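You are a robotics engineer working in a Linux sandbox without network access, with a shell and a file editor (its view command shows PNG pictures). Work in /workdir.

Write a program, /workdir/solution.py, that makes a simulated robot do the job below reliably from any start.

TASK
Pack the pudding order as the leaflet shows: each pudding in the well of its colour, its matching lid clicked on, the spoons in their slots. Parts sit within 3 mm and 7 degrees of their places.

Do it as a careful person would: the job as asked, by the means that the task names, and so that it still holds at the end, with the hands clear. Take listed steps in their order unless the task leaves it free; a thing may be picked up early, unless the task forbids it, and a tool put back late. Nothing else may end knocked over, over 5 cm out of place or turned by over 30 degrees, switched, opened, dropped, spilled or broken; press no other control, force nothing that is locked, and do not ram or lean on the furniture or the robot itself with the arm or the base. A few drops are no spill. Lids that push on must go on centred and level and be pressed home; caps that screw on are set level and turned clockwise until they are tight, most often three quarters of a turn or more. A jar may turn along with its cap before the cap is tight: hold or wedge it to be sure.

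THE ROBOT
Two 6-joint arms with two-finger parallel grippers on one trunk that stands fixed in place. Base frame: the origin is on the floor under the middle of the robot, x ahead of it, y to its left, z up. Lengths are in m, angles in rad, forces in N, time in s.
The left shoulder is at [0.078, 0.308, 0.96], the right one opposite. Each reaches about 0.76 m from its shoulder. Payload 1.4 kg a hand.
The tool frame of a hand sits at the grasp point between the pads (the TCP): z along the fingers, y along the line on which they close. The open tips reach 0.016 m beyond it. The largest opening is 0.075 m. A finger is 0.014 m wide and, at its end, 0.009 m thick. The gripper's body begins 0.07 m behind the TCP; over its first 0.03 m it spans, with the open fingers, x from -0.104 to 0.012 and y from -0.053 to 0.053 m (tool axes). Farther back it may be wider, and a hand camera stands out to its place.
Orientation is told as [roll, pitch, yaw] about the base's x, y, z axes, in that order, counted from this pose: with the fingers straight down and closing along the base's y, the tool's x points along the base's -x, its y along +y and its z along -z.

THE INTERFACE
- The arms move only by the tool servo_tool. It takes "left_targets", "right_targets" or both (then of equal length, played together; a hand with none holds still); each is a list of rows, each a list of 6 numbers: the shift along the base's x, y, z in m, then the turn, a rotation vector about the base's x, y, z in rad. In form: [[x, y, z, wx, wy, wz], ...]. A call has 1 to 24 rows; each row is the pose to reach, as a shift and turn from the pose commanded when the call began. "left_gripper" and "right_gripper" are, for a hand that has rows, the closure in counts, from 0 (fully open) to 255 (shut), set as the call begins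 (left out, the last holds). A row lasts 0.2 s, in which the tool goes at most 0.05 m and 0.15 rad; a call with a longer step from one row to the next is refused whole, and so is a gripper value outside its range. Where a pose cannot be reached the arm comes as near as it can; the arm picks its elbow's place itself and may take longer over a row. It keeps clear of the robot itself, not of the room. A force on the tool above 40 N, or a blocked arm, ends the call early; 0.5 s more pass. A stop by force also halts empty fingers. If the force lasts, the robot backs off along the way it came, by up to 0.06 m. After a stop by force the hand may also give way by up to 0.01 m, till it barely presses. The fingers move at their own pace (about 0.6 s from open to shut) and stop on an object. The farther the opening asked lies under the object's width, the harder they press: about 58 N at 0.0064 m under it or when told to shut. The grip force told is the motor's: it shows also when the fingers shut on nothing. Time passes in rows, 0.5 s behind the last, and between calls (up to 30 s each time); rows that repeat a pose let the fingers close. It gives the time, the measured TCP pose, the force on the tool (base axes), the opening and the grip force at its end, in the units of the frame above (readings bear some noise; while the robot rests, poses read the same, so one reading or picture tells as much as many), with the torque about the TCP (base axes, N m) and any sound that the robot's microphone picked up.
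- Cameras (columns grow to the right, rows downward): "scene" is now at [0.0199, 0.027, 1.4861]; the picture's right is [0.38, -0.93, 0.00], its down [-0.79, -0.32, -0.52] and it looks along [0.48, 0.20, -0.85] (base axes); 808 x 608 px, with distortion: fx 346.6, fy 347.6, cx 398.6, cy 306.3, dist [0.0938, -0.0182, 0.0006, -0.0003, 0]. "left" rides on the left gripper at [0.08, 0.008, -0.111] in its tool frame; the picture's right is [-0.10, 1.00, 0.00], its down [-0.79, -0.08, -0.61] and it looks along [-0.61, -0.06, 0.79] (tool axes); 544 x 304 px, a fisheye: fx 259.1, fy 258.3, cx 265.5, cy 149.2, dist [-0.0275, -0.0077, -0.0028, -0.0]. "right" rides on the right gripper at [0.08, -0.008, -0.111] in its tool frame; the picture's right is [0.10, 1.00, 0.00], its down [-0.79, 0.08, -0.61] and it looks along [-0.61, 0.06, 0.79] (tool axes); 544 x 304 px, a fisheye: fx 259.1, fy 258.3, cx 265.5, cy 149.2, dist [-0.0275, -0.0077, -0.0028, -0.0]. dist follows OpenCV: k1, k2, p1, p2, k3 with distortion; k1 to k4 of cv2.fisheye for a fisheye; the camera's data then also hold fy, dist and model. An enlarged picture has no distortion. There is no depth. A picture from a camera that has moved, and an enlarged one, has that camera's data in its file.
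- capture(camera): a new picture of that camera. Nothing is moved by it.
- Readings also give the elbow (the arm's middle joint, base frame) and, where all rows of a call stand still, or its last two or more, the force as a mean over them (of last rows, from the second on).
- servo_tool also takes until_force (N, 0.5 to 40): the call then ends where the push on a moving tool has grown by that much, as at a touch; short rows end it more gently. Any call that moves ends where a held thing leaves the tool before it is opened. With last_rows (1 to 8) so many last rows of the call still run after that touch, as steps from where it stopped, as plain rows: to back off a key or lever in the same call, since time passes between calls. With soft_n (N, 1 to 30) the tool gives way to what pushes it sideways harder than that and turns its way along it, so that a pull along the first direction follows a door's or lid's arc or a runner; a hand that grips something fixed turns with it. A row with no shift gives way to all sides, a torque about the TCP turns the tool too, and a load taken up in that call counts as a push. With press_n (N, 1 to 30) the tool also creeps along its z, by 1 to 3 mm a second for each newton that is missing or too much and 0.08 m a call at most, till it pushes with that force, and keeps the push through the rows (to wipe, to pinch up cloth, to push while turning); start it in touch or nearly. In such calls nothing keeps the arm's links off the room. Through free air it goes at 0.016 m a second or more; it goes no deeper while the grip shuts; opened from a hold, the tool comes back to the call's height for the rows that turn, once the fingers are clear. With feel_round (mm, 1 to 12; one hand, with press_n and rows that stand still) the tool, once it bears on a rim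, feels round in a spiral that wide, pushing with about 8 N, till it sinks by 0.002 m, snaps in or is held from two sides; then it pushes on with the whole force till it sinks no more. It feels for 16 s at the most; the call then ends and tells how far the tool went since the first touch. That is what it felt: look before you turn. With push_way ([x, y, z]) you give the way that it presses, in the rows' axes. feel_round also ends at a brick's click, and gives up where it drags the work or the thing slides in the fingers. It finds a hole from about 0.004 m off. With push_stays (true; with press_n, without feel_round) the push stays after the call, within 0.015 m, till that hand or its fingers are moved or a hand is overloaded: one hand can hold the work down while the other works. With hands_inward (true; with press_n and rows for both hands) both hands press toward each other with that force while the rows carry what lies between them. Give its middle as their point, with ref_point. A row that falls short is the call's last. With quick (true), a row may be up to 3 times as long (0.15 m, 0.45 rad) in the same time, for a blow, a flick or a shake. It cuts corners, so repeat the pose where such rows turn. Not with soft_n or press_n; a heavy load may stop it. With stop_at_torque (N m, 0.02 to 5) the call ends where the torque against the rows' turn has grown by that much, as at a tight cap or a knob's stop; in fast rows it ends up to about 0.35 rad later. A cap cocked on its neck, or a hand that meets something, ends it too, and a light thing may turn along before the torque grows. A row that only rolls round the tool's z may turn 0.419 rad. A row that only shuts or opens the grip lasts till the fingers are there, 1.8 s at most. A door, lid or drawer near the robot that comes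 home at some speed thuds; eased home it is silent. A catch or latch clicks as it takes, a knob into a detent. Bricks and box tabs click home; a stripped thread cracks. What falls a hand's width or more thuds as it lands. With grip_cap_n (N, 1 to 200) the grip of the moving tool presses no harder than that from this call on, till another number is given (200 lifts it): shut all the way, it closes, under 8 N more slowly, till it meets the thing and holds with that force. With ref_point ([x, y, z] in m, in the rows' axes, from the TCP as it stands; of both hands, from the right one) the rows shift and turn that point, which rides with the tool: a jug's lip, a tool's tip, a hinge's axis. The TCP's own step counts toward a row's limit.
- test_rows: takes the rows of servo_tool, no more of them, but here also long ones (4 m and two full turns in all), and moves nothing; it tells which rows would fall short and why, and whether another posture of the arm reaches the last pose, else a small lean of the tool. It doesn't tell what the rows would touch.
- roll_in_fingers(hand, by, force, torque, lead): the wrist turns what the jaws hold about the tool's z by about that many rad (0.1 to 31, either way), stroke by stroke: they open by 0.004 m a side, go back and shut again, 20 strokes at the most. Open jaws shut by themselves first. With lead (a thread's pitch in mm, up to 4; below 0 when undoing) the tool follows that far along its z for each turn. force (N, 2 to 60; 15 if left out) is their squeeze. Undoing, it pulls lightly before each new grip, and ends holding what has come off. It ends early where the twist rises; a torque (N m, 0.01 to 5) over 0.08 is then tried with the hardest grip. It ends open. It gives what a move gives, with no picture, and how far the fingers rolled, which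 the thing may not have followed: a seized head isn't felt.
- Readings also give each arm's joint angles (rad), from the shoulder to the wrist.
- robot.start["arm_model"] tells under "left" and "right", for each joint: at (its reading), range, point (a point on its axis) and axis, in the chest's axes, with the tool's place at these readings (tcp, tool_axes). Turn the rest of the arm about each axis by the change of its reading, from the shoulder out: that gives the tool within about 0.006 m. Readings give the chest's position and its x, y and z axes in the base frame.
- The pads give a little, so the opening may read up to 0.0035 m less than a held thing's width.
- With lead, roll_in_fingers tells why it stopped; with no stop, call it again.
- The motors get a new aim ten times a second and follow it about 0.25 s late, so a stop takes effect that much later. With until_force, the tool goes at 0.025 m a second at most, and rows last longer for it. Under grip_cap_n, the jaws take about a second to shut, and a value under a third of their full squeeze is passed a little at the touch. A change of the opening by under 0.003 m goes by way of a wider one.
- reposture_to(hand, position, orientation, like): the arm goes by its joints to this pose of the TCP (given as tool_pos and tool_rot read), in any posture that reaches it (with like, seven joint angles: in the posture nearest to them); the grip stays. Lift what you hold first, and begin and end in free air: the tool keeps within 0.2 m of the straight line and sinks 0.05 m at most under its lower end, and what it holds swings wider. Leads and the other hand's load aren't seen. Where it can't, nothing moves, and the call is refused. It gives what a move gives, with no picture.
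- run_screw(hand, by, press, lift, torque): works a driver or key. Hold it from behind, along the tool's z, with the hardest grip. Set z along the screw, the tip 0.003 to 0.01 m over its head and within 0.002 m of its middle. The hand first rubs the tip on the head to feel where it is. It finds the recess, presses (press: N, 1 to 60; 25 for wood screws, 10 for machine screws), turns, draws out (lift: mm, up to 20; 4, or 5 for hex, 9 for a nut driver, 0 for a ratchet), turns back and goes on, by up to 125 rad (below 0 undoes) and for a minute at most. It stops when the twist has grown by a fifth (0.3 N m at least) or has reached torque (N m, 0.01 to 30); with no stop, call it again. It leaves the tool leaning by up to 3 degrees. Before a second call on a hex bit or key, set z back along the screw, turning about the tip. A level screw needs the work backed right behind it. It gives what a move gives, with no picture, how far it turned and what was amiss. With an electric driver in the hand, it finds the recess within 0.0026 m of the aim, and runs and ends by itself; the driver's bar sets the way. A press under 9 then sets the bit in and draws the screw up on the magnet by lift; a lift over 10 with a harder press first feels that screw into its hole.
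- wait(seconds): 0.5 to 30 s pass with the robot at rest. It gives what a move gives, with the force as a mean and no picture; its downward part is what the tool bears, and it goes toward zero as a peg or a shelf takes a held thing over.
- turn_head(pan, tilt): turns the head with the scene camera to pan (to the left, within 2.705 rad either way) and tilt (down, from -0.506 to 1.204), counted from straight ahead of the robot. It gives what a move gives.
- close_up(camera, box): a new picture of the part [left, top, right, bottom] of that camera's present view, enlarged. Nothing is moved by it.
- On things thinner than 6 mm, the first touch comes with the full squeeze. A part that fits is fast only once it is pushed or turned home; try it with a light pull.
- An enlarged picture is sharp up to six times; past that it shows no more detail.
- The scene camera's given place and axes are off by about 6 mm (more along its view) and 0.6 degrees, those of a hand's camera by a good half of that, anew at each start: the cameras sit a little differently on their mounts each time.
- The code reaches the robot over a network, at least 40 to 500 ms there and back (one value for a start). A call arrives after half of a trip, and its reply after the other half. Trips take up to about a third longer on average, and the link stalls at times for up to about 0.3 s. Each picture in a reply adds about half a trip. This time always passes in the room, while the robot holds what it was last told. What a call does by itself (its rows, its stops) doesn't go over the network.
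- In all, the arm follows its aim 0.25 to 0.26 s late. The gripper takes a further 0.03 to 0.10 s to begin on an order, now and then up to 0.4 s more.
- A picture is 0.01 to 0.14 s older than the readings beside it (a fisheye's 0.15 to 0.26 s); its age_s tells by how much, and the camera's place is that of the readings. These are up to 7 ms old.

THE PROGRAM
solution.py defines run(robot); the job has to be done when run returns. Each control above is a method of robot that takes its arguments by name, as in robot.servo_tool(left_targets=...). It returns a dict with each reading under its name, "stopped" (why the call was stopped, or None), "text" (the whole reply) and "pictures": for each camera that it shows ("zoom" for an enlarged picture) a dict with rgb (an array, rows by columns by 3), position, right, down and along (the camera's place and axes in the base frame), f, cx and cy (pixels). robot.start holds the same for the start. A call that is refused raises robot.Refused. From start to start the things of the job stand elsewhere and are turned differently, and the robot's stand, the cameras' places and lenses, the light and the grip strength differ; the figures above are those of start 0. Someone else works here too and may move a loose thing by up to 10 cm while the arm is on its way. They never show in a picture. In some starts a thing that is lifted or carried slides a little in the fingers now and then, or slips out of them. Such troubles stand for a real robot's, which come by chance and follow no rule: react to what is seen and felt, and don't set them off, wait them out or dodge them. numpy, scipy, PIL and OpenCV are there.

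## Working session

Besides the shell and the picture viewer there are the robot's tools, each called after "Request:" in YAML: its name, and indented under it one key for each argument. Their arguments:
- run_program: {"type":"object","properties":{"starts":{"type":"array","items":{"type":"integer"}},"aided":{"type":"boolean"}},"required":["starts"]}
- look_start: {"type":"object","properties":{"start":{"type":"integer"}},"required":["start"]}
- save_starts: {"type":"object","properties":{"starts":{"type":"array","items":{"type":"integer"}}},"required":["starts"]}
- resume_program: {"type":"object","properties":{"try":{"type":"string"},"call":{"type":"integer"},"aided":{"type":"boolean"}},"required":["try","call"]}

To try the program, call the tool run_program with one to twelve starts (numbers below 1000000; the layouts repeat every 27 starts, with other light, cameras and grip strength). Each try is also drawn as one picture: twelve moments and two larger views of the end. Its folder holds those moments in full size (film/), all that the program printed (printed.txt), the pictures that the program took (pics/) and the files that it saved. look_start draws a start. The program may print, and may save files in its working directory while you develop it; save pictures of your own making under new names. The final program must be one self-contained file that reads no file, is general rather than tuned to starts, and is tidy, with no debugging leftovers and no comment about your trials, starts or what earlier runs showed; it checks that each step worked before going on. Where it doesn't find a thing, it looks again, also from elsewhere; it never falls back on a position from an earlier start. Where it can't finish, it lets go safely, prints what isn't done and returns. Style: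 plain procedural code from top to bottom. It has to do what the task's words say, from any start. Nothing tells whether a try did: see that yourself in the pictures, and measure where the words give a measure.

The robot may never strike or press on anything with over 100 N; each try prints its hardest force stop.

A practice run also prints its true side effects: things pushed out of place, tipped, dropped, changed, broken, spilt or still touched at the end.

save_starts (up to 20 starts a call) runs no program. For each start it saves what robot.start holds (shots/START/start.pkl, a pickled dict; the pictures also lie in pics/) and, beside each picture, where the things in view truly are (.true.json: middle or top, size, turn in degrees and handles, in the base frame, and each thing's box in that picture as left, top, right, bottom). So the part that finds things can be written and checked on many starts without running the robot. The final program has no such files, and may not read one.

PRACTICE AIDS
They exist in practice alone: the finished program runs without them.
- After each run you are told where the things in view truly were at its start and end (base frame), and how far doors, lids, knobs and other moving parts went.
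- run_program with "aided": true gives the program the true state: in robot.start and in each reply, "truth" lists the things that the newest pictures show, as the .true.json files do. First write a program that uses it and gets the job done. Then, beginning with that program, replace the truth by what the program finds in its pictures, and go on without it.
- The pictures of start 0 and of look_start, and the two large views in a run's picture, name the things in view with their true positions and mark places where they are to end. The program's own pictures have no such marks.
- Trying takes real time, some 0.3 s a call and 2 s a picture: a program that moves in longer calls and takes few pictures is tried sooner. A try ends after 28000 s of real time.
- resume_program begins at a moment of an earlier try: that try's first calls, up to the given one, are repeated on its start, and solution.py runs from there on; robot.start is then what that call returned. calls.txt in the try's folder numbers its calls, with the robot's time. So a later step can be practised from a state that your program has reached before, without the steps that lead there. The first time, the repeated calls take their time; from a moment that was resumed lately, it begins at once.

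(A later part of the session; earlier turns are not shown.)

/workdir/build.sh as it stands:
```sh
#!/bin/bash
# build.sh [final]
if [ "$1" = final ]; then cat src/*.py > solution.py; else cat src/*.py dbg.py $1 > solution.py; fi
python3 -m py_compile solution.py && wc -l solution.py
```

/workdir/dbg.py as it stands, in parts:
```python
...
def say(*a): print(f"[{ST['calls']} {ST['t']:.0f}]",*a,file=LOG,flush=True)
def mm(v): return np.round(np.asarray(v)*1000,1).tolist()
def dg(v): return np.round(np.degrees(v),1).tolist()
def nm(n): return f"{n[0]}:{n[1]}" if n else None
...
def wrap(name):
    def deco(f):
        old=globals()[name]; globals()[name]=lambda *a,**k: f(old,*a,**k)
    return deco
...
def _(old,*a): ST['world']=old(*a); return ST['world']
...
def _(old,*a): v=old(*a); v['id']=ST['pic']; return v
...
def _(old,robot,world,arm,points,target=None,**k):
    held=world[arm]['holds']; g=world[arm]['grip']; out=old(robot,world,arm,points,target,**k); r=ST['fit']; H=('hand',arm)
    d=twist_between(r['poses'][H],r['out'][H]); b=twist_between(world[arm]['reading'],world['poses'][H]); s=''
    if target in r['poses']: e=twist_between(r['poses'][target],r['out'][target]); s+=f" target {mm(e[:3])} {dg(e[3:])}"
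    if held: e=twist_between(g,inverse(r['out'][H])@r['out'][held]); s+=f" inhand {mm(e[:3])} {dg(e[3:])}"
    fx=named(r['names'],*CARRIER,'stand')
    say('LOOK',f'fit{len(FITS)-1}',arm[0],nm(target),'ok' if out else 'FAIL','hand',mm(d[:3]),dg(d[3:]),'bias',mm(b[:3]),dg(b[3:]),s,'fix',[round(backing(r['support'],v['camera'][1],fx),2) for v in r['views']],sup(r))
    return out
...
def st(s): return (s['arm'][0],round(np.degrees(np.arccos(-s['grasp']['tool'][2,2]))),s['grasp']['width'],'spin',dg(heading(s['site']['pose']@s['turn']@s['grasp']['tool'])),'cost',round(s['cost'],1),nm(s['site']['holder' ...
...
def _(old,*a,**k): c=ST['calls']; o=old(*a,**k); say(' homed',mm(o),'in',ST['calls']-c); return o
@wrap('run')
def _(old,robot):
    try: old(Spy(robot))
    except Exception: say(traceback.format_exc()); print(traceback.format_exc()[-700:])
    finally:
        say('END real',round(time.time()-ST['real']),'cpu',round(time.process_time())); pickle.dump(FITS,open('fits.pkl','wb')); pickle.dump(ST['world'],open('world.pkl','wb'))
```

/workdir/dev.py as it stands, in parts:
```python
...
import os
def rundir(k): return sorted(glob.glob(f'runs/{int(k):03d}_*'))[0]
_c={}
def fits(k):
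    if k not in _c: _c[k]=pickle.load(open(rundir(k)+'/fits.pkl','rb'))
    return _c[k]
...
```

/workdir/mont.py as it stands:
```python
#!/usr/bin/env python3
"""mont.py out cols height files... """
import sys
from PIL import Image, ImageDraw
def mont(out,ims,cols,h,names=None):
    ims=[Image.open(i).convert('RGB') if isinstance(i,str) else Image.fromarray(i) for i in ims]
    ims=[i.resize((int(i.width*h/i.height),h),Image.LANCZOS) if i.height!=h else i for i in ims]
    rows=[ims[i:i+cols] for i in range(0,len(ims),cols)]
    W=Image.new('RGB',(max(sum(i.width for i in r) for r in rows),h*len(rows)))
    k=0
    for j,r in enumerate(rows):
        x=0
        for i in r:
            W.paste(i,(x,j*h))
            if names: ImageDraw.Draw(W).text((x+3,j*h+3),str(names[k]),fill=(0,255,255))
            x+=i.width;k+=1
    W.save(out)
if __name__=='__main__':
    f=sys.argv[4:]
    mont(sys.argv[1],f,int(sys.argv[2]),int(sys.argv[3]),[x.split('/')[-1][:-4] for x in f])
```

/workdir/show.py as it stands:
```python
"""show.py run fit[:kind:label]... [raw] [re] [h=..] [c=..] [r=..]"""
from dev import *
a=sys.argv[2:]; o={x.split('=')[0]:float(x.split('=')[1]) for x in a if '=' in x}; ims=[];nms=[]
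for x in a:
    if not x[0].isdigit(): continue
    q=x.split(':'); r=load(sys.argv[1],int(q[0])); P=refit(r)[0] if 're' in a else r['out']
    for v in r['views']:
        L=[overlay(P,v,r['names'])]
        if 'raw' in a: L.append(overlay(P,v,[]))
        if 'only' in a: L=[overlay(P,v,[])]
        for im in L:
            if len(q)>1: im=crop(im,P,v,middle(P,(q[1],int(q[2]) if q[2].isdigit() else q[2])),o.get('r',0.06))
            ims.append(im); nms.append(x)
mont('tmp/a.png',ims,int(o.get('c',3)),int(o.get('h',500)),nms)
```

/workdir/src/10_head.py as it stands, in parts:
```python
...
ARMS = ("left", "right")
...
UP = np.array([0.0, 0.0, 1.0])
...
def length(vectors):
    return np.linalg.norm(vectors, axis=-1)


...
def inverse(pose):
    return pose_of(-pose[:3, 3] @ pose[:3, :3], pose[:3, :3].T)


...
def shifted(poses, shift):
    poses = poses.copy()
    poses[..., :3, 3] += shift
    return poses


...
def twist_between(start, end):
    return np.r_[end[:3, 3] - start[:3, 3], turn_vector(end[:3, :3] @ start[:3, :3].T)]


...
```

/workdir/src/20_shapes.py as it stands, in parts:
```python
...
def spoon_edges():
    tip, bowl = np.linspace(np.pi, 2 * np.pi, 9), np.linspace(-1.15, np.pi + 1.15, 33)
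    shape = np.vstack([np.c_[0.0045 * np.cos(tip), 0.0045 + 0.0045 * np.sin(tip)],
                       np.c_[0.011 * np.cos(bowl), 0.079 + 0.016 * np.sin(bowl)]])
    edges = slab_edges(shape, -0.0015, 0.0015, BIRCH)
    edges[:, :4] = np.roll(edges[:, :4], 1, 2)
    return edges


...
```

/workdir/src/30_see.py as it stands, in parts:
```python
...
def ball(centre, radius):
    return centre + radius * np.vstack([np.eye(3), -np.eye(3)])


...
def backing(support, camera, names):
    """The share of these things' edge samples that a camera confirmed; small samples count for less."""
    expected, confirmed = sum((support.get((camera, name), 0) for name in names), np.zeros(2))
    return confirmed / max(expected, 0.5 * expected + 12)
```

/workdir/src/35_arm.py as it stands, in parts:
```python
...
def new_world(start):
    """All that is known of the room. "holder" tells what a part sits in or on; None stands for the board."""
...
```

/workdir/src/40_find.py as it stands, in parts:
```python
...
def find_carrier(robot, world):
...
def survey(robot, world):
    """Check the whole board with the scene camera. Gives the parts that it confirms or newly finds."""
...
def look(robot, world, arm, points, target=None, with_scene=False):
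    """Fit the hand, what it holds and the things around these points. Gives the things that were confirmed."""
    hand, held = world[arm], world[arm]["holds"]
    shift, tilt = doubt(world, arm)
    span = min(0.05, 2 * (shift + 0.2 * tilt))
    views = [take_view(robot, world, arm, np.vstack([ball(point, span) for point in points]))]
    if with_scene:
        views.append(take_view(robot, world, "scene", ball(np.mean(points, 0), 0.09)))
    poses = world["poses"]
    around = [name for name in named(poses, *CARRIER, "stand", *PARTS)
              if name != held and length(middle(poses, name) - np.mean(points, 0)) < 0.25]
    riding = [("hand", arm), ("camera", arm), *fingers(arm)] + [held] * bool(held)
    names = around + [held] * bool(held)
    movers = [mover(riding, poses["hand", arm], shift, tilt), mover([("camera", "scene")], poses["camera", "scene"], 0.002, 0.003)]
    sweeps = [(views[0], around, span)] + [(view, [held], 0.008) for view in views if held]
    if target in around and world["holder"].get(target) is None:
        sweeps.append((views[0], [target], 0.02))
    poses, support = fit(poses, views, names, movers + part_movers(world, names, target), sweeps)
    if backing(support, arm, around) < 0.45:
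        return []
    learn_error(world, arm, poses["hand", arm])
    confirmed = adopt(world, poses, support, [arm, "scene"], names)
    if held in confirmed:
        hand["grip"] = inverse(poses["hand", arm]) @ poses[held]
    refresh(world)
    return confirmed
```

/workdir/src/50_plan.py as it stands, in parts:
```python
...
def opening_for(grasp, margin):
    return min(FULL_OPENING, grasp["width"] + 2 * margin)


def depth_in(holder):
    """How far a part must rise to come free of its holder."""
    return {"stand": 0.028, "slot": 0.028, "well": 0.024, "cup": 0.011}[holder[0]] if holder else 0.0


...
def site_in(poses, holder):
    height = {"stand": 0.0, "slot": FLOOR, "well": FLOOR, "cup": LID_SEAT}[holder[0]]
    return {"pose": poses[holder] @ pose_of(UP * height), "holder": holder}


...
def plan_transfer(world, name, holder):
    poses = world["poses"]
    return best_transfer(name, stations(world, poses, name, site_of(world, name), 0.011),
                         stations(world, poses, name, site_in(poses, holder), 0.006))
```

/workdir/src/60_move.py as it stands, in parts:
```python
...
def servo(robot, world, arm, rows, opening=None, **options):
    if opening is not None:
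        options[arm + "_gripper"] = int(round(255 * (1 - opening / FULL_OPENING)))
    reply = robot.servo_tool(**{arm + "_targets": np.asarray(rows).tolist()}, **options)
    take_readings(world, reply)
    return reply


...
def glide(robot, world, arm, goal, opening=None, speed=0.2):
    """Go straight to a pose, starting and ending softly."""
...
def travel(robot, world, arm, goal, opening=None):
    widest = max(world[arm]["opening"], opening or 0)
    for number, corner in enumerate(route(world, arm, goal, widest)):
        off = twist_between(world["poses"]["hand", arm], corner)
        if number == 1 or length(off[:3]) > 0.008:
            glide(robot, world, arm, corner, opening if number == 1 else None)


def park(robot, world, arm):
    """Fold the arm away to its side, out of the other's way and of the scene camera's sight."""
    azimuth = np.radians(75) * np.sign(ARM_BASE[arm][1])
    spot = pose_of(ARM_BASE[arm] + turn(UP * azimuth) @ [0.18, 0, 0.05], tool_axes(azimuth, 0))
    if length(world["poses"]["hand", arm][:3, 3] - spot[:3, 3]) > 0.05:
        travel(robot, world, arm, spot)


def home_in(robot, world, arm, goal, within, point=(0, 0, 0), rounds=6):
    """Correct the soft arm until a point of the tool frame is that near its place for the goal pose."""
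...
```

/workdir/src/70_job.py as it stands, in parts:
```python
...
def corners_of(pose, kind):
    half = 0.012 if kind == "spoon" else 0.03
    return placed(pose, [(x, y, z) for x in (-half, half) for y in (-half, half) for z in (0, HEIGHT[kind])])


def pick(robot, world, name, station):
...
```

View /workdir/tmp/a.png

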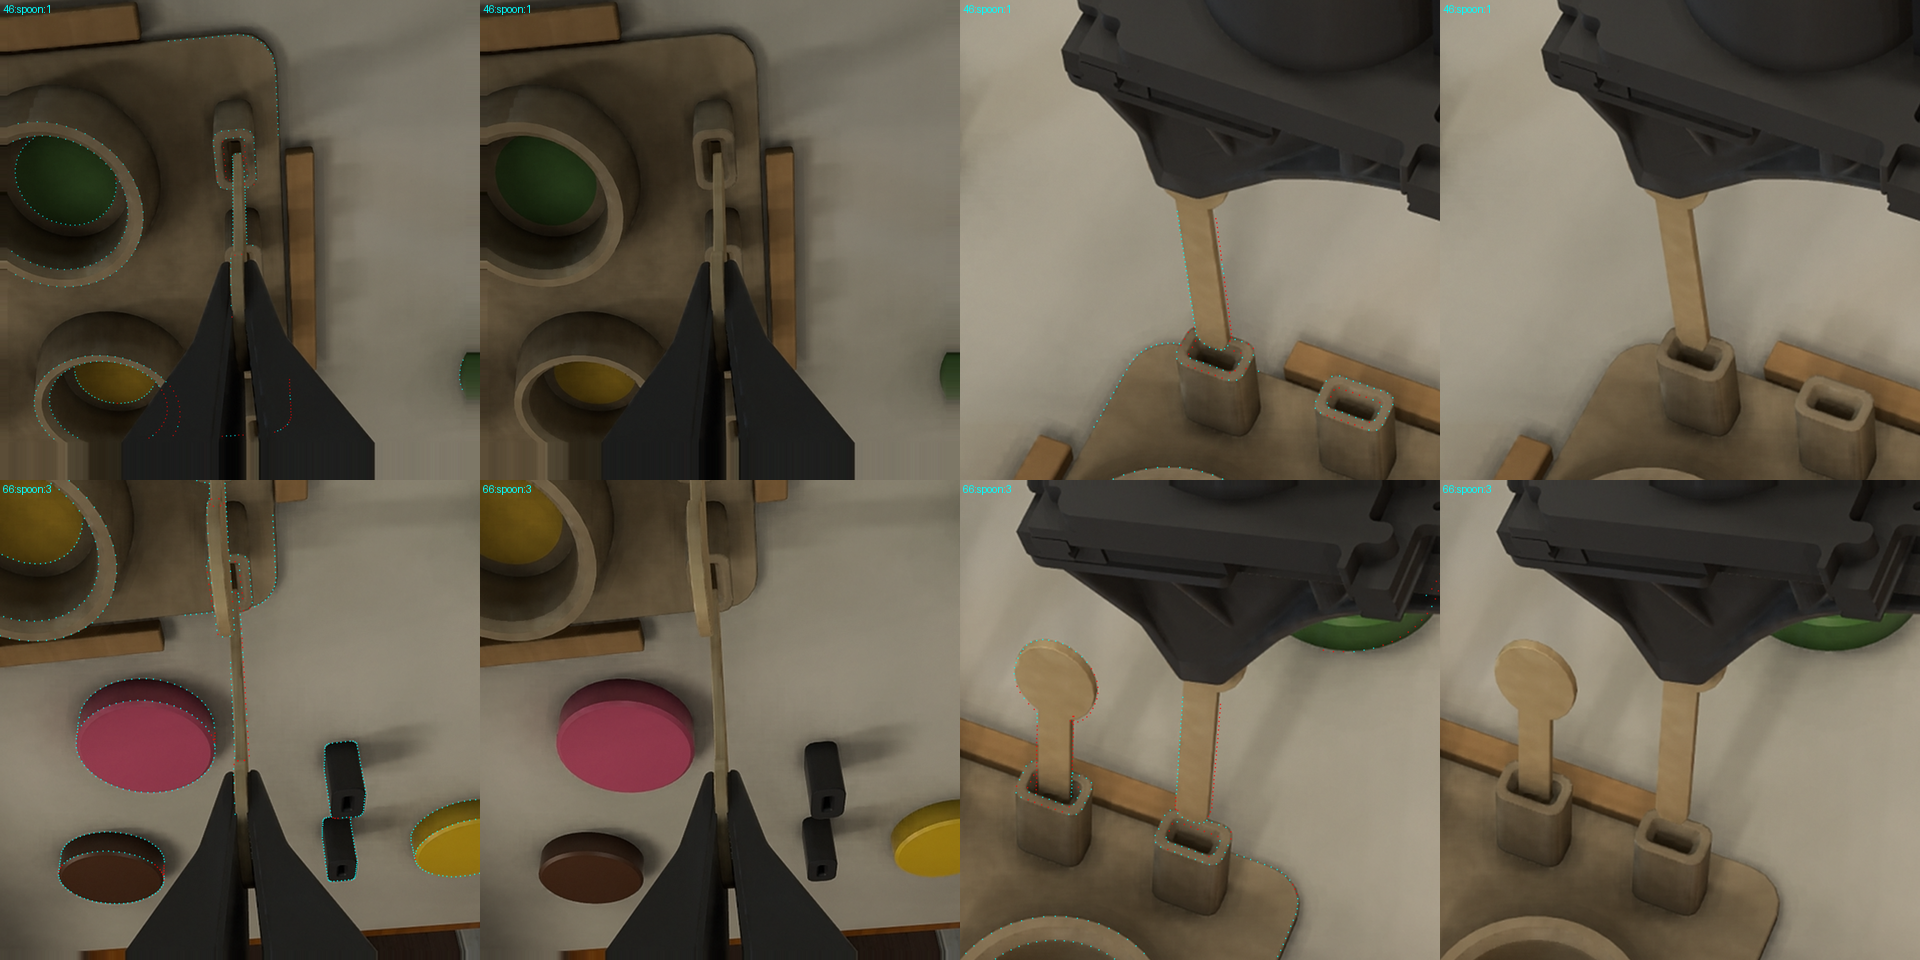

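```bash
cd /workdir; python3 - <<'EOF'
s=open('src/20_shapes.py').read()
s=s.replace("""    tip, bowl = np.linspace(np.pi, 2 * np.pi, 9), np.linspace(-1.15, np.pi + 1.15, 33)
    shape = np.vstack([np.c_[0.0045 * np.cos(tip), 0.0045 + 0.0045 * np.sin(tip)],
""","""    bowl = np.linspace(-1.19, np.pi + 1.19, 33)
    shape = np.vstack([np.c_[np.linspace(-0.004, 0.004, 9), np.zeros(9)],
""")
open('src/20_shapes.py','w').write(s)
s=open('src/40_find.py').read()
s=s.replace("""    sweeps = [(views[0], around, span)] + [(view, [held], 0.008) for view in views if held]
""","""    sweeps = [(view, around, reach) for view, reach in zip(views, (span, 0.005))] + [(view, [held], 0.008) for view in views if held]
""")
open('src/40_find.py','w').write(s)
EOF
cat > exp.py <<'EOF'
def put_exp(robot, world, name, station):
    arm, hand, holder = station["arm"], world[station["arm"]], station["site"]["holder"]
    mouth = depth_in(holder)
    def seat(): return site_in(world["poses"], holder)["pose"] @ station["turn"]
    def tool(height): return shifted(seat(), UP * height) @ inverse(hand["grip"])
    def lk():
        points = np.vstack([corners_of(world["poses"][name], name[0]), ball(seat()[:3, 3] + UP * mouth, 0.04)])
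        look(robot, world, arm, points, holder)
        o=twist_between(seat(),world['poses'][name]); T=[t for t in ST.get('truth',[]) if 'pudding' in t['name'] and length(np.array(t['centre'][:2])-seat()[:2,3])<0.02]
        say('   rel',mm(o[:3]),dg(o[3:]),[(t['name'],t['centre'],t['tilt']) for t in T])
    say('PUT',nm(name),*st(station))
    travel(robot, world, arm, tool(mouth + 0.022))
    lk()
    glide(robot, world, arm, tool(mouth + 0.008), speed=0.06)
    if name[0]=='lid':
        home_in(robot, world, arm, tool(mouth + 0.005), 0.0012, hand["grip"][:3, 3],3)
    lk()
    off = twist_between(world["poses"][name], shifted(seat(), UP * (mouth-0.008)))
    servo(robot, world, arm, np.outer((0.33,0.66,1), np.r_[off[:3]*(0.7,0.7,1), 0, 0, 0]))
    lk()
    pushed=0
    if name[0]=='cup':
        servo(robot, world, arm, [[0,0,-z,0,0,0] for z in (0.008,0.016,0.024,0.024,0.016)])
    else:
        for i in range(8):
            reply = servo(robot, world, arm, [[0, 0, -0.004, 0, 0, 0], [0, 0, -0.008, 0, 0, 0]]); pushed+=0.008
            if "click" in reply["text"]: say(reply['text'][:600]); break
        lk()
        servo(robot, world, arm, np.outer((0.25, 0.5, 0.75, 1), [0, 0, pushed, 0, 0, 0]))
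    hand["holds"], world["holder"][name] = None, holder
    world["poses"][name] = seat()
    servo(robot, world, arm, [np.zeros(6)], opening_for(station["grasp"], 0.006))
    glide(robot, world, arm, shifted(world["poses"]["hand", arm], station["way"] * 0.045), speed=0.1)
    look(robot, world, arm, corners_of(seat(), name[0]), name)
    say('TRUTH',[(t['name'],t['centre'],t['tilt']) for t in ST.get('truth',[]) if 'pudding' in t['name'] and length(np.array(t['centre'][:2])-seat()[:2,3])<0.02])
def exp(robot):
    world = new_world(robot.start)
    for arm in ARMS: park(robot, world, arm)
    find_carrier(robot, world)
    for number in range(4):
        world["poses"]["spoon", number], world["holder"]["spoon", number] = world["poses"]["stand", number], ("stand", number)
    survey(robot, world)
    for flavour in ('mango','berry'):
        for kind, holder in (("cup", "well"), ("lid", "cup")):
            plan = plan_transfer(world, (kind, flavour), (holder, flavour))
            pick(robot, world, plan["name"], plan["pick"])
            put_exp(robot, world, plan["name"], plan["put"])
    survey(robot, world)
run=lambda robot: guarded(exp,robot)
EOF
python3 - <<'EOF'
s=open('/workdir/dbg.py').read()
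s=s.replace("@wrap('run')\ndef _(old,robot):","def guarded(old,robot):").replace("print(traceback.format_exc()[-700:])","print(traceback.format_exc()[-200:])")+"wrap('run')(guarded)\n"
s=s.replace("[round(backing(r['support'],v['camera'][1],fx),2) for","[float(round(backing(r['support'],v['camera'][1],fx),2)) for")
open('/workdir/dbg.py','w').write(s)
EOF
./build.sh exp.py
```

```text
1313 solution.py
```

Request:
run_program:
  starts: [0,7]
  aided: true

```text
start 0: the program ran to its end; ended at 148 s after 75 calls; force stops 0; side effects: none; picture: runs/009_start0/film.png
truly, at the start (base frame, m): matcha pudding middle [0.218, 0.398, 0.778], turned -42.0 degrees; mango pudding middle [0.431, 0.541, 0.778], turned 179.0 degrees; berry pudding middle [0.248, 0.527, 0.778], turned -15.0 degrees; cocoa pudding middle [0.523, 0.513, 0.778], turned -4.0 degrees; birch spoon middle [0.46, 0.45, 0.795], turned -90.0 degrees; birch spoon middle [0.46, 0.39, 0.795], turned -90.0 degrees; birch spoon middle [0.46, 0.03, 0.795], turned -90.0 degrees; birch spoon middle [0.46, -0.03, 0.795], turned -90.0 degrees; green pudding lid middle [0.539, 0.149, 0.755], turned -115.0 degrees; yellow pudding lid middle [0.533, -0.044, 0.755], turned -77.0 degrees; pink pudding lid middle [0.373, 0.061, 0.755], turned -130.0 degrees; brown pudding lid middle [0.33, -0.045, 0.755], turned -92.0 degrees; pulp carrier middle [0.33, 0.21, 0.764], turned -90.0 degrees; pudding board middle [0.385, 0.21, 0.758], turned -90.0 degrees
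truly, at the end (base frame, m): matcha pudding middle [0.218, 0.398, 0.778], turned -42.0 degrees; mango pudding middle [0.354, 0.162, 0.782], turned 136.0 degrees; berry pudding middle [0.248, 0.527, 0.778], turned -16.0 degrees; cocoa pudding middle [0.523, 0.513, 0.778], turned -4.0 degrees; birch spoon middle [0.46, 0.45, 0.795], turned -90.0 degrees; birch spoon middle [0.46, 0.39, 0.795], turned -90.0 degrees; birch spoon middle [0.46, 0.03, 0.795], turned -90.0 degrees; birch spoon middle [0.46, -0.03, 0.795], turned -90.0 degrees; green pudding lid middle [0.539, 0.149, 0.755], turned -115.0 degrees; yellow pudding lid middle [0.354, 0.162, 0.812], turned -94.0 degrees; pink pudding lid middle [0.373, 0.061, 0.755], turned -131.0 degrees; brown pudding lid middle [0.33, -0.045, 0.755], turned -92.0 degrees; pulp carrier middle [0.329, 0.209, 0.764], turned -90.0 degrees; pudding board middle [0.385, 0.21, 0.758], turned -90.0 degrees
                                      ~~~^^^^^^^^^^^^^^^^^^^^
  File "solution.py", line 1113, in pick
    raise Setback("it is not where it was seen")
<run_path>.Setback: it is not where it was seen

start 7: the program ran to its end; ended at 30 s after 12 calls; force stops 0; side effects: none; picture: runs/009_start7/film.png
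truly, at the start (base frame, m): matcha pudding middle [0.73, -0.075, 0.778], turned -63.0 degrees; mango pudding middle [0.681, 0.112, 0.778], turned 14.0 degrees; berry pudding middle [0.581, 0.144, 0.778], turned 138.0 degrees; cocoa pudding middle [0.424, 0.072, 0.778], turned -12.0 degrees; birch spoon middle [0.679, -0.042, 0.795], turned -135.0 degrees; birch spoon middle [0.636, -0.085, 0.795], turned -135.0 degrees; birch spoon middle [0.382, -0.339, 0.795], turned -135.0 degrees; birch spoon middle [0.339, -0.382, 0.795], turned -135.0 degrees; green pudding lid middle [0.394, -0.446, 0.755], turned -89.0 degrees; yellow pudding lid middle [0.519, -0.232, 0.755], turned -133.0 degrees; pink pudding lid middle [0.631, -0.186, 0.755], turned -171.0 degrees; brown pudding lid middle [0.26, -0.408, 0.755], turned 168.0 degrees; pulp carrier middle [0.417, -0.12, 0.764], turned -135.0 degrees; pudding board middle [0.456, -0.159, 0.758], turned -135.0 degrees; pudding order leaflet middle [0.726, -0.357, 0.873], turned -136.0 degrees
truly, at the end (base frame, m): matcha pudding middle [0.73, -0.075, 0.778], turned -63.0 degrees; mango pudding middle [0.681, 0.112, 0.778], turned 14.0 degrees; berry pudding middle [0.581, 0.144, 0.778], turned 138.0 degrees; cocoa pudding middle [0.424, 0.072, 0.778], turned -12.0 degrees; birch spoon middle [0.679, -0.042, 0.795], turned -135.0 degrees; birch spoon middle [0.636, -0.085, 0.795], turned -135.0 degrees; birch spoon middle [0.382, -0.339, 0.795], turned -135.0 degrees; birch spoon middle [0.339, -0.382, 0.795], turned -135.0 degrees; green pudding lid middle [0.394, -0.446, 0.755], turned -89.0 degrees; yellow pudding lid middle [0.519, -0.232, 0.755], turned -133.0 degrees; pink pudding lid middle [0.631, -0.186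, 0.755], turned -171.0 degrees; brown pudding lid middle [0.26, -0.408, 0.755], turned 168.0 degrees; pulp carrier middle [0.417, -0.12, 0.764], turned -135.0 degrees; pudding board middle [0.456, -0.159, 0.758], turned -135.0 degrees
                                      ~~~^^^^^^^^^^^^^^^^^^^^
  File "solution.py", line 1113, in pick
    raise Setback("it is not where it was seen")
<run_path>.Setback: it is not where it was seen
```

```bash
cd /workdir; tail -qn1 runs/009*/say.txt runs/010*/say.txt; cut -c1-250 runs/009_start0/say.txt | sed -n '3,62p'
```

```text
[75 147] END real 212 cpu 24
[12 29] END real 47 cpu 12
[6 8] SURVEY fit2 fits 39 carrier 0.96 s/sp0=0.96 s/sp1=0.95 s/sp2=0.96 s/sp3=0.65 unconfirmed [] new {'cup:matcha': [219.1, 399.6], 'cup:mango': [433.4, 542.7], 'cup:berry': [249.7, 529.5], 'cup:cocoa': [525.4, 514.0], 'lid:matcha': [539.7, 148.8], 
[6 8] PICK cup:mango l 12 0.053 spin 18.0 cost 0.0 None [433.4, 542.7, 748.0] real 28
[7 23]   servo l 13 cmd [325.5, 69.1, -128.4] [9.2, -8.8, -56.4] miss [-3.9, 1.2, 0.1] [0.3, -0.1, 1.0] F [-2.9, -2.7, -0.7] w 75.4 0.1 {'left_gripper': 0}  
[8 23] MOUNT fit41 left True [1.8, -1.6, 1.0] l/fi('l=0.76 l/fi('l=1.00
[9 23] LOOK fit42 l cup:mango ok hand [-0.5, 4.9, 1.6] [2.1, -1.0, 1.2] bias [-0.5, 4.9, 1.6] [2.1, -1.0, 1.2]  target [-1.1, -0.6, 0.0] [-0.0, 0.0, -0.0] fix [0.71] l/cuman=0.79 l/cucoc=0.77
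[10 28]   servo l 2 cmd [2.1, -4.9, 0.1] [-2.3, 1.4, -1.9] miss [0.1, 2.3, 0.6] [0.1, 0.2, -0.2] F [-2.7, -1.6, -1.6] w 75.4 0.1 {'left_gripper': 0}  
[11 30]   servo l 3 cmd [-0.2, -2.4, -42.4] [-0.1, -0.2, 0.2] miss [1.4, 0.9, 1.9] [0.1, -0.2, -0.3] F [-0.2, -0.1, -0.1] w 75.4 0.1   
[12 30] LOOK fit43 l cup:mango ok hand [-1.0, 0.1, -0.5] [0.0, -0.0, -0.0] bias [-1.4, 5.0, 1.1] [2.2, -1.1, 1.1]  target [-0.6, -0.3, -0.0] [0.0, 0.0, 0.0] fix [0.0] l/cuman=0.56 l/cucoc=0.67
[13 33]   servo l 5 cmd [-1.6, -0.7, -41.5] [-0.2, 0.3, 0.3] miss [-0.9, 0.0, 0.7] [-0.1, 0.1, -0.1] F [-1.5, -1.0, 0.2] w 75.4 0.0   
[14 34]   servo l 2 cmd [0.7, -0.0, -4.0] [0.1, -0.0, 0.0] miss [-0.6, -0.5, 0.1] [-0.2, 0.2, -0.0] F [-0.1, 0.5, 1.5] w 75.4 0.0   
[15 36]   servo l 2 cmd [0.6, 0.3, -1.3] [0.1, -0.1, 0.0] miss [0.2, 0.4, 0.2] [0.0, -0.0, -0.0] F [-0.1, -0.6, 0.1] w 75.4 0.0   
[15 36]  homed [0.0, -0.2, -0.7] in 2
[16 38]   servo l 1 cmd [0.0, 0.0, 0.0] [0.0, 0.0, 0.0] miss [0.6, 0.6, -0.2] [0.2, -0.2, 0.0] F [1.1, 1.7, 0.9] w 52.5 57.6 {'left_gripper': 255}  
[17 39]   servo l 3 cmd [0.1, 0.0, 20.0] [-0.0, 0.0, -0.0] miss [-5.0, -3.4, -11.2] [-0.9, 1.3, 0.0] F [0.1, -0.3, -1.8] w 52.5 57.6   
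[17 39] PUT cup:mango l 12 0.053 spin -24.7 cost 0.0 well:mango
[18 41]   servo l 4 cmd [0.2, 0.1, 71.4] [-0.0, 0.0, -0.0] miss [1.4, 0.1, 0.1] [0.2, -0.2, 0.0] F [-0.8, 0.1, -3.3] w 52.5 58.1   
[19 45]   servo l 13 cmd [-76.2, -373.0, -0.1] [0.3, -1.1, -42.8] miss [0.5, 3.4, 5.7] [-0.1, -0.8, 0.0] F [-0.7, 1.6, -2.7] w 52.5 57.9   
[20 47]   servo l 3 cmd [-0.6, -3.4, -35.7] [0.4, 0.7, -0.0] miss [1.1, -1.7, 3.0] [0.1, -0.2, -0.3] F [0.3, 1.0, -0.2] w 52.5 57.7   
[21 47] LOOK fit44 l well:mango ok hand [-1.4, -5.9, 1.3] [-0.2, -0.4, 0.8] bias [-0.6, -3.1, 2.4] [0.5, -2.6, 1.9]  target [0.0, 0.0, 0.0] [0.0, 0.0, 0.0] inhand [-0.0, -0.1, -0.1] [0.1, -0.3, -0.0] fix [0.67] l/sp2=0.00 l/sp3=0.00 l/limat=0.15 l/li
[21 47]    rel [0.2, -8.0, 50.2] [-0.4, -0.8, 0.6] [('mango pudding', [0.354, 0.157, 0.833], 1)]
[22 50]   servo l 4 cmd [0.4, 7.6, -18.1] [0.3, 0.8, -0.6] miss [-0.3, -0.5, 0.9] [0.1, -0.0, 0.5] F [0.6, 0.2, -0.5] w 52.5 58.3   
[23 50] LOOK fit45 l well:mango ok hand [-0.3, -0.8, -0.6] [-0.2, -0.1, -0.3] bias [-0.7, -3.9, 1.7] [0.3, -2.7, 1.5]  target [0.0, 0.0, 0.0] [0.0, 0.0, 0.0] inhand [-0.0, 0.1, 0.0] [-0.0, -0.0, 0.0] fix [0.59] l/limat=0.29 l/liber=1.00 l/cuman=0.60
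[23 50]    rel [-0.7, -1.3, 32.2] [-0.1, -0.2, 0.3] [('mango pudding', [0.353, 0.163, 0.816], 0)]
[24 53]   servo l 3 cmd [0.5, 0.9, -16.2] [0.0, 0.0, 0.0] miss [1.4, 0.2, -0.4] [0.1, 0.2, -0.2] F [-0.5, -0.9, -0.9] w 52.5 57.9   
[25 53] LOOK fit46 l well:mango ok hand [1.0, -0.4, -0.7] [-0.1, -0.1, 0.2] bias [0.4, -4.3, 0.9] [0.2, -2.8, 1.8]  target [0.0, 0.0, 0.0] [0.0, 0.0, 0.0] inhand [0.2, 0.0, -0.2] [-0.0, 0.2, -0.0] fix [0.39] l/limat=0.46 l/liber=1.00 l/cuman=0.60
[25 53]    rel [2.0, -0.5, 14.5] [0.1, 0.1, 0.4] [('mango pudding', [0.355, 0.164, 0.799], 1)]
[26 56]   servo l 5 cmd [0.0, 0.0, -16.0] [0.0, 0.0, 0.0] miss [-0.6, 0.1, -0.6] [-0.1, -0.1, -0.1] F [-0.4, 0.1, -1.2] w 52.5 57.9   
[27 58]   servo l 1 cmd [0.0, 0.0, 0.0] [0.0, 0.0, 0.0] miss [0.5, 0.1, 1.0] [0.1, 0.1, 0.1] F [-1.0, 0.3, 0.5] w 65.7 0.2 {'left_gripper': 34}  
[28 60]   servo l 4 cmd [0.3, -0.2, 44.8] [-0.0, -0.0, 0.0] miss [-0.9, -0.1, -4.0] [0.1, 0.3, -0.2] F [-0.6, 0.5, -2.0] w 65.7 0.0   
[29 60] LOOK fit47 l cup:mango ok hand [0.8, 0.6, -0.6] [-0.0, -0.1, 0.2] bias [1.0, -3.6, 0.4] [0.2, -2.9, 1.9]  target [-0.5, 0.4, -1.0] [0.1, 0.9, 0.1] fix [0.48] l/liber=1.00 l/cuman=0.60
[29 60] TRUTH [('mango pudding', [0.354, 0.164, 0.782], 0)]
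[29 60] PICK lid:mango r 25 0.06 spin 73.4 cost 0.2 None [533.1, -44.6, 748.0] real 91
[30 64]   servo l 7 cmd [1.6, -0.9, 170.0] [-0.1, -0.1, 0.2] miss [0.9, 0.9, 2.9] [0.0, -0.1, -0.1] F [-2.5, 1.0, -2.8] w 65.7 0.1   
[31 69]   servo l 20 cmd [-246.6, 301.0, -2.0] [-5.6, 11.6, 99.2] miss [1.1, -3.9, -1.7] [-0.1, -0.4, -0.3] F [-0.4, -1.2, -1.8] w 65.7 0.0   
[32 71]   servo r 2 cmd [0.0, 0.0, 30.0] [0.0, 0.0, 0.0] miss [-0.3, 1.6, -8.7] [0.1, 0.0, 0.0] F [-0.2, 2.4, -2.8] w 74.8 0.1   {'right hand out of reach, approached as far as the arm can': 'row 2 (row 2: joint 4 at its end (1 is at the shoulder); s
[33 77]   servo r 22 cmd [343.1, 342.6, -119.1] [-6.2, -23.3, 118.5] miss [-2.8, -5.7, -0.2] [0.0, 0.3, -0.3] F [-5.1, -1.8, -1.2] w 74.8 0.0 {'right_gripper': 0}  
[34 79]   servo r 7 cmd [81.6, 81.5, -28.3] [4.1, -2.4, 28.5] miss [1.7, 2.0, 1.8] [0.1, -0.5, 0.0] F [-2.3, -1.5, 0.0] w 74.8 0.1   
[35 80]   servo r 2 cmd [1.1, 3.7, -31.6] [0.0, 0.4, 0.3] miss [-1.1, 1.2, -0.0] [-0.0, 0.6, 0.2] F [-1.8, -0.9, 0.2] w 74.8 0.0   
[36 80] MOUNT fit48 right True [-3.4, -4.6, 3.6] r/fi('r=0.82 r/fi('r=0.84
[37 80] LOOK fit49 r lid:mango ok hand [-1.7, -8.2, -1.2] [-2.1, 0.2, -1.3] bias [-1.7, -8.2, -1.2] [-2.1, 0.2, -1.3]  target [-0.5, -1.2, 0.0] [0.0, -0.0, 0.0] fix [0.91] r/sp2=0.46 r/sp3=0.32 r/limat=0.92 r/liman=0.92 r/liber=0.88
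[38 85]   servo r 2 cmd [-0.0, -0.0, 15.0] [-0.0, -0.0, -0.0] miss [1.2, -1.7, -3.7] [0.0, 0.0, -0.0] F [-2.6, -2.1, 0.6] w 74.8 0.0   
[39 87]   servo r 2 cmd [1.5, 5.9, 3.8] [2.1, -0.8, 1.2] miss [-0.1, 0.1, -2.6] [-0.4, 0.3, -0.0] F [-2.2, -1.4, -0.5] w 74.8 0.1 {'right_gripper': 0}  
[40 88]   servo r 3 cmd [0.2, -0.1, -52.1] [0.4, -0.3, 0.0] miss [2.0, 0.1, 7.9] [0.2, -0.5, 0.1] F [4.5, 2.1, 0.0] w 74.8 0.0   
[41 88] LOOK fit50 r lid:mango ok hand [-0.1, 0.0, -1.1] [0.1, 0.1, 0.0] bias [-1.9, -8.2, -2.4] [-2.0, 0.3, -1.4]  target [0.4, -2.2, 0.0] [-0.0, -0.0, 0.0] fix [0.0] r/liman=0.89
[42 91]   servo r 5 cmd [-0.9, -2.7, -46.8] [-0.2, 0.4, -0.2] miss [0.0, 0.6, 0.7] [0.2, -0.3, 0.2] F [1.8, 0.2, 0.9] w 74.8 0.1   
[43 93]   servo r 2 cmd [-0.0, -0.4, -4.0] [-0.1, 0.1, -0.1] miss [-1.5, -0.2, -2.9] [-0.2, 0.4, 0.1] F [-2.0, -1.0, 0.6] w 74.8 0.0   
[44 94]   servo r 2 cmd [1.0, -0.0, 0.8] [0.1, -0.1, -0.1] miss [1.1, -0.2, -0.6] [0.0, -0.1, 0.0] F [-1.6, -1.3, 0.1] w 74.8 0.0   
[44 94]  homed [-0.6, 0.2, 1.0] in 2
[45 96]   servo r 1 cmd [0.0, 0.0, 0.0] [0.0, 0.0, 0.0] miss [0.8, 0.3, 0.2] [0.5, -0.1, 0.0] F [0.8, 1.1, 0.8] w 57.9 57.9 {'right_gripper': 255}  
[46 98]   servo r 3 cmd [-0.0, -0.0, 20.0] [0.0, -0.0, 0.0] miss [-4.0, -1.6, -7.0] [-0.3, 0.7, 0.0] F [-0.4, 0.2, -0.8] w 57.9 58.2   
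[46 98] PUT lid:mango r 25 0.06 spin 57.3 cost 0.0 cup:mango
[47 100]   servo r 5 cmd [-0.3, -0.2, 116.8] [-0.0, 0.0, -0.0] miss [5.2, 2.1, 12.1] [0.6, -1.3, 0.0] F [-5.5, -2.2, -0.7] w 57.9 58.0   
[48 103]   servo r 10 cmd [-183.0, 211.8, -12.5] [-0.7, 2.3, -16.0] miss [-2.2, -0.9, -5.2] [-0.2, 1.1, -0.2] F [-2.6, -3.8, 0.1] w 57.9 57.7   
[49 105]   servo r 3 cmd [2.3, 1.0, -39.7] [0.0, -1.1, 0.2] miss [-0.8, -0.6, -0.6] [-0.1, 0.2, -0.1] F [0.5, 1.9, 0.5] w 57.9 58.0   
[50 105] LOOK fit51 r cup:mango ok hand [1.5, -0.8, -6.0] [-0.5, -1.1, 0.4] bias [1.4, -8.5, -8.0] [-2.5, -0.7, -1.0]  target [-0.6, -0.4, 1.1] [-0.2, -0.6, 0.1] inhand [-0.6, 0.3, 1.2] [0.0, -0.1, -0.0] fix [0.63] r/cuman=0.59 r/liman=0.92
[50 105]    rel [2.4, 0.2, 24.6] [-0.5, -0.4, 0.2] [('mango pudding', [0.354, 0.164, 0.782], 0), ('yellow pudding lid', [0.355, 0.163, 0.834], 1)]
[51 108]   servo r 2 cmd [-2.3, -0.3, -5.6] [0.5, 0.4, -0.2] miss [-0.2, -1.8, -5.3] [-0.4, 0.1, 0.3] F [0.3, 1.4, -0.4] w 57.9 58.0   
[52 109]   servo r 2 cmd [0.2, 1.3, 1.6] [0.2, -0.0, -0.2] miss [-0.1, 0.9, 1.2] [0.1, -0.1, -0.1] F [1.5, 1.0, 0.1] w 57.9 58.2   
[52 109]  homed [0.1, -0.3, -0.5] in 1
[53 109] LOOK fit52 r cup:mango ok hand [0.4, -0.2, -0.5] [0.0, -0.0, 0.0] bias [1.8, -8.7, -8.5] [-2.5, -0.7, -1.0]  target [-0.4, -0.3, -0.2] [0.5, 0.5, -0.0] inhand [0.1, 0.1, -0.2] [0.0, 0.0, 0.0] fix [0.57] r/cuman=0.55 r/liman=0.91tail: cannot open 'runs/010*/say.txt' for reading: No such file or directory
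```

```bash
cd /workdir; export OMP_NUM_THREADS=1 OPENBLAS_NUM_THREADS=1; cut -c1-330 runs/009_start0/say.txt | sed -n '63,100p' | grep -v '^  File\|^    '; grep -v servo runs/009_start7/say.txt | cut -c1-300 | head -5
python3 - <<'EOF'
s=open('dev.py').read()
s=s.replace("def rundir(k): return sorted(glob.glob(f'runs/{int(k):03d}_*'))[0]","def rundir(k):\n    k=str(k)\n    if k.startswith('runs'): return k\n    q=k.split('.'); return sorted(glob.glob(f'runs/{int(q[0]):03d}_'+(f'start{q[1]}' if len(q)>1 else '*')))[0]")
open('dev.py','w').write(s)
EOF
python3 show.py 9.0 43:cup:mango 45:cup:mango 52:cup:mango raw c=4 h=480 r=0.055; cp tmp/a.png tmp/b.png
```

```text
[53 109]    rel [0.1, 1.2, 16.9] [-0.7, -0.7, 0.1] [('mango pudding', [0.354, 0.164, 0.782], 0), ('yellow pudding lid', [0.353, 0.163, 0.826], 1)]
[54 112]   servo r 3 cmd [-0.0, -0.8, -13.9] [0.0, 0.0, 0.0] miss [1.0, 1.4, 6.4] [0.6, -0.3, -0.1] F [2.3, 3.2, 0.1] w 57.9 57.4   
[55 112] LOOK fit53 r cup:mango ok hand [-0.0, 0.4, 0.3] [0.1, -0.0, 0.1] bias [1.7, -8.4, -8.2] [-2.4, -0.7, -0.9]  target [0.0, -0.6, 0.9] [-0.0, -0.7, 0.0] inhand [0.7, 0.2, -1.1] [-0.0, 0.4, -0.0] fix [0.51] r/sp1=1.00 r/cuman=0.45 r/liman=0.87
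[55 112]    rel [0.1, 1.6, 9.7] [-0.4, -0.8, 0.1] [('mango pudding', [0.354, 0.164, 0.782], 0), ('yellow pudding lid', [0.354, 0.164, 0.818], 0)]
[56 114]   servo r 2 cmd [0.0, 0.0, -8.0] [0.0, 0.0, 0.0] miss [1.0, 0.5, 2.2] [0.3, -0.1, -0.0] F [0.0, -0.5, 1.1] w 57.9 57.9   
[57 116]   servo r 2 cmd [0.0, 0.0, -8.0] [0.0, 0.0, 0.0] miss [-0.3, -0.2, 6.7] [0.1, -0.1, -0.0] F [2.0, 1.7, 3.1] w 57.9 57.9   {'heard': 'snap'}
[58 117]   servo r 2 cmd [0.0, 0.0, -8.0] [0.0, 0.0, 0.0] miss [0.2, 0.5, 7.5] [0.0, -0.0, 0.0] F [-0.1, 0.7, 7.1] w 57.9 57.3   
[59 119]   servo r 2 cmd [0.0, 0.0, -8.0] [0.0, 0.0, 0.0] miss [0.7, 0.4, 7.6] [0.2, -0.1, -0.1] F [1.1, 0.9, 9.8] w 57.9 57.4   
[60 120]   servo r 2 cmd [0.0, 0.0, -8.0] [0.0, 0.0, 0.0] miss [-0.3, 1.0, 7.5] [0.6, -0.4, 0.1] F [-0.4, -1.0, 11.6] w 57.9 57.8   
[61 122]   servo r 2 cmd [0.0, 0.0, -8.0] [0.0, 0.0, 0.0] miss [0.9, 0.1, 7.4] [0.1, -0.1, -0.1] F [-0.8, -2.5, 14.7] w 57.9 57.4   
[62 123]   servo r 2 cmd [0.0, 0.0, -8.0] [0.0, 0.0, 0.0] miss [0.5, 0.2, 7.5] [0.2, -0.0, -0.1] F [-1.7, -4.3, 16.7] w 57.9 57.7   
[63 124]   servo r 2 cmd [0.0, 0.0, -8.0] [0.0, 0.0, 0.0] miss [0.5, -0.1, 7.5] [0.0, 0.0, 0.0] F [-4.8, -8.7, 17.4] w 57.9 57.8   
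[64 124] LOOK fit54 r cup:mango FAIL hand [-1.3, -0.7, -3.8] [-0.2, 0.1, -0.0] bias [1.6, -8.5, -8.4] [-2.4, -0.7, -0.9]  target [-0.1, -0.1, -1.0] [0.4, 0.3, -0.0] inhand [0.2, -0.0, -0.0] [0.1, 2.2, -0.1] fix [0.1] r/sp1=0.72 r/cuman=0.37 r/liman=0.82
[64 124]    rel [2.9, 5.1, 0.2] [1.1, -1.7, -0.0] [('mango pudding', [0.357, 0.167, 0.782], 1), ('yellow pudding lid', [0.357, 0.167, 0.812], 0)]
[65 127]   servo r 4 cmd [0.0, 0.0, 64.0] [0.0, 0.0, 0.0] miss [-2.5, -4.8, -51.6] [-1.4, 0.9, 0.1] F [-2.2, -3.8, -0.7] w 57.9 57.5   
[66 129]   servo r 1 cmd [0.0, 0.0, 0.0] [0.0, 0.0, 0.0] miss [0.8, 1.0, -2.2] [0.0, 0.1, 0.1] F [-1.3, -2.3, -0.4] w 72.0 0.0 {'right_gripper': 10}  
[67 130]   servo r 4 cmd [-0.2, -0.4, 45.0] [0.0, -0.0, 0.0] miss [1.5, -0.1, -6.7] [-0.4, 0.3, -0.0] F [-2.6, -4.2, -1.3] w 72.0 0.0   
[68 130] LOOK fit55 r lid:mango ok hand [-0.4, 1.6, -0.3] [0.0, -0.2, -0.1] bias [1.4, -6.5, -8.5] [-2.4, -0.9, -1.0]  target [1.2, 0.9, 2.2] [-0.1, -1.0, -0.0] fix [0.76] r/liman=0.84 r/cuman=0.26
[68 130] TRUTH [('mango pudding', [0.354, 0.162, 0.782], 0), ('yellow pudding lid', [0.354, 0.162, 0.812], 0)]
[68 130] PICK cup:berry l 12 0.053 spin 50.4 cost 0.0 None [249.7, 529.5, 748.0] real 195
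[69 138]   servo r 22 cmd [-220.1, -586.7, 121.7] [1.1, 27.1, -118.4] miss [-1.9, -2.1, -1.8] [-0.3, -0.6, -0.2] F [0.7, 3.0, -2.5] w 72.0 0.1   
[70 140]   servo r 4 cmd [-23.2, -59.0, 12.8] [2.0, 0.9, -12.0] miss [-0.7, 2.0, 1.2] [0.2, -0.1, 0.2] F [0.7, 2.3, -1.5] w 72.0 0.0   
[71 142]   servo l 6 cmd [139.7, 59.4, -1.4] [10.5, -5.0, -24.3] miss [-0.4, -0.7, -0.6] [0.0, 0.1, 0.3] F [-1.6, 0.4, -3.2] w 75.0 0.0 {'left_gripper': 0}  
[72 145]   servo l 7 cmd [-0.5, -0.5, -166.9] [-0.0, -0.1, -0.3] miss [0.4, 3.5, 2.6] [0.3, -0.2, 0.1] F [-0.1, 1.0, 0.6] w 75.0 0.1   
[73 145] LOOK fit56 l cup:berry ok hand [-0.0, 0.2, 0.2] [-0.2, -0.2, -0.0] bias [-2.3, 5.5, 1.3] [2.4, -0.5, 1.6]  target [0.4, -4.7, 0.0] [0.0, 0.0, 0.0] fix [0.0] l/cuber=0.57
[74 147]   servo l 2 cmd [-0.5, -7.6, -2.8] [-0.1, 0.4, -0.1] miss [-0.6, 0.0, -1.8] [-0.6, 0.1, -0.5] F [1.5, 1.8, -0.7] w 75.0 0.1   
[75 147] LOOK fit57 l cup:berry FAIL hand [-0.0, 0.0, -0.1] [-0.0, -0.0, -0.0] bias [-2.2, 5.5, 1.1] [2.4, -0.5, 1.6]  target [0.2, -0.1, 0.0] [0.0, 0.0, 0.0] fix [0.0] l/cuber=0.53
[75 147] Traceback (most recent call last):
[6 8] SURVEY fit2 fits 34 carrier 0.95 s/sp0=0.95 s/sp1=0.96 s/sp2=0.89 s/sp3=0.96 unconfirmed [] new {'cup:matcha': [732.6, -69.8], 'cup:mango': [683.0, 117.9], 'cup:berry': [582.5, 149.0], 'cup:cocoa': [424.3, 75.9], 'lid:matcha': [397.5, -443.6], 'lid:mango': [521.7, -228.3], 'lid:berry': [634.1,
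[6 8] PICK cup:mango l 50 0.053 spin -46.3 cost 0.1 None [683.0, 117.9, 748.0] real 26
[9 24] MOUNT fit36 left True [2.9, -2.9, -1.8] l/fi('l=0.84 l/fi('l=0.89
[10 24] LOOK fit37 l cup:mango ok hand [0.5, 3.5, -0.9] [4.4, -2.3, -2.0] bias [0.5, 3.5, -0.9] [4.4, -2.3, -2.0]  target [-1.5, 0.9, 0.0] [-0.0, 0.0, 0.0] fix [0.99] l/sp0=0.92 l/sp1=0.78 l/cumat=0.80 l/cuman=0.67 l/cuber=0.27
[12 29] LOOK fit38 l cup:mango ok hand [-0.1, -1.1, -0.5] [0.1, -0.1, -0.1] bias [0.4, 2.4, -1.6] [4.4, -2.5, -2.1]  target [0.9, -0.3, 0.0] [-0.0, -0.0, 0.0] fix [0.99] l/sp0=0.86 l/sp1=0.85 l/cumat=0.54 l/cuman=0.49 l/cuber=0.31
```

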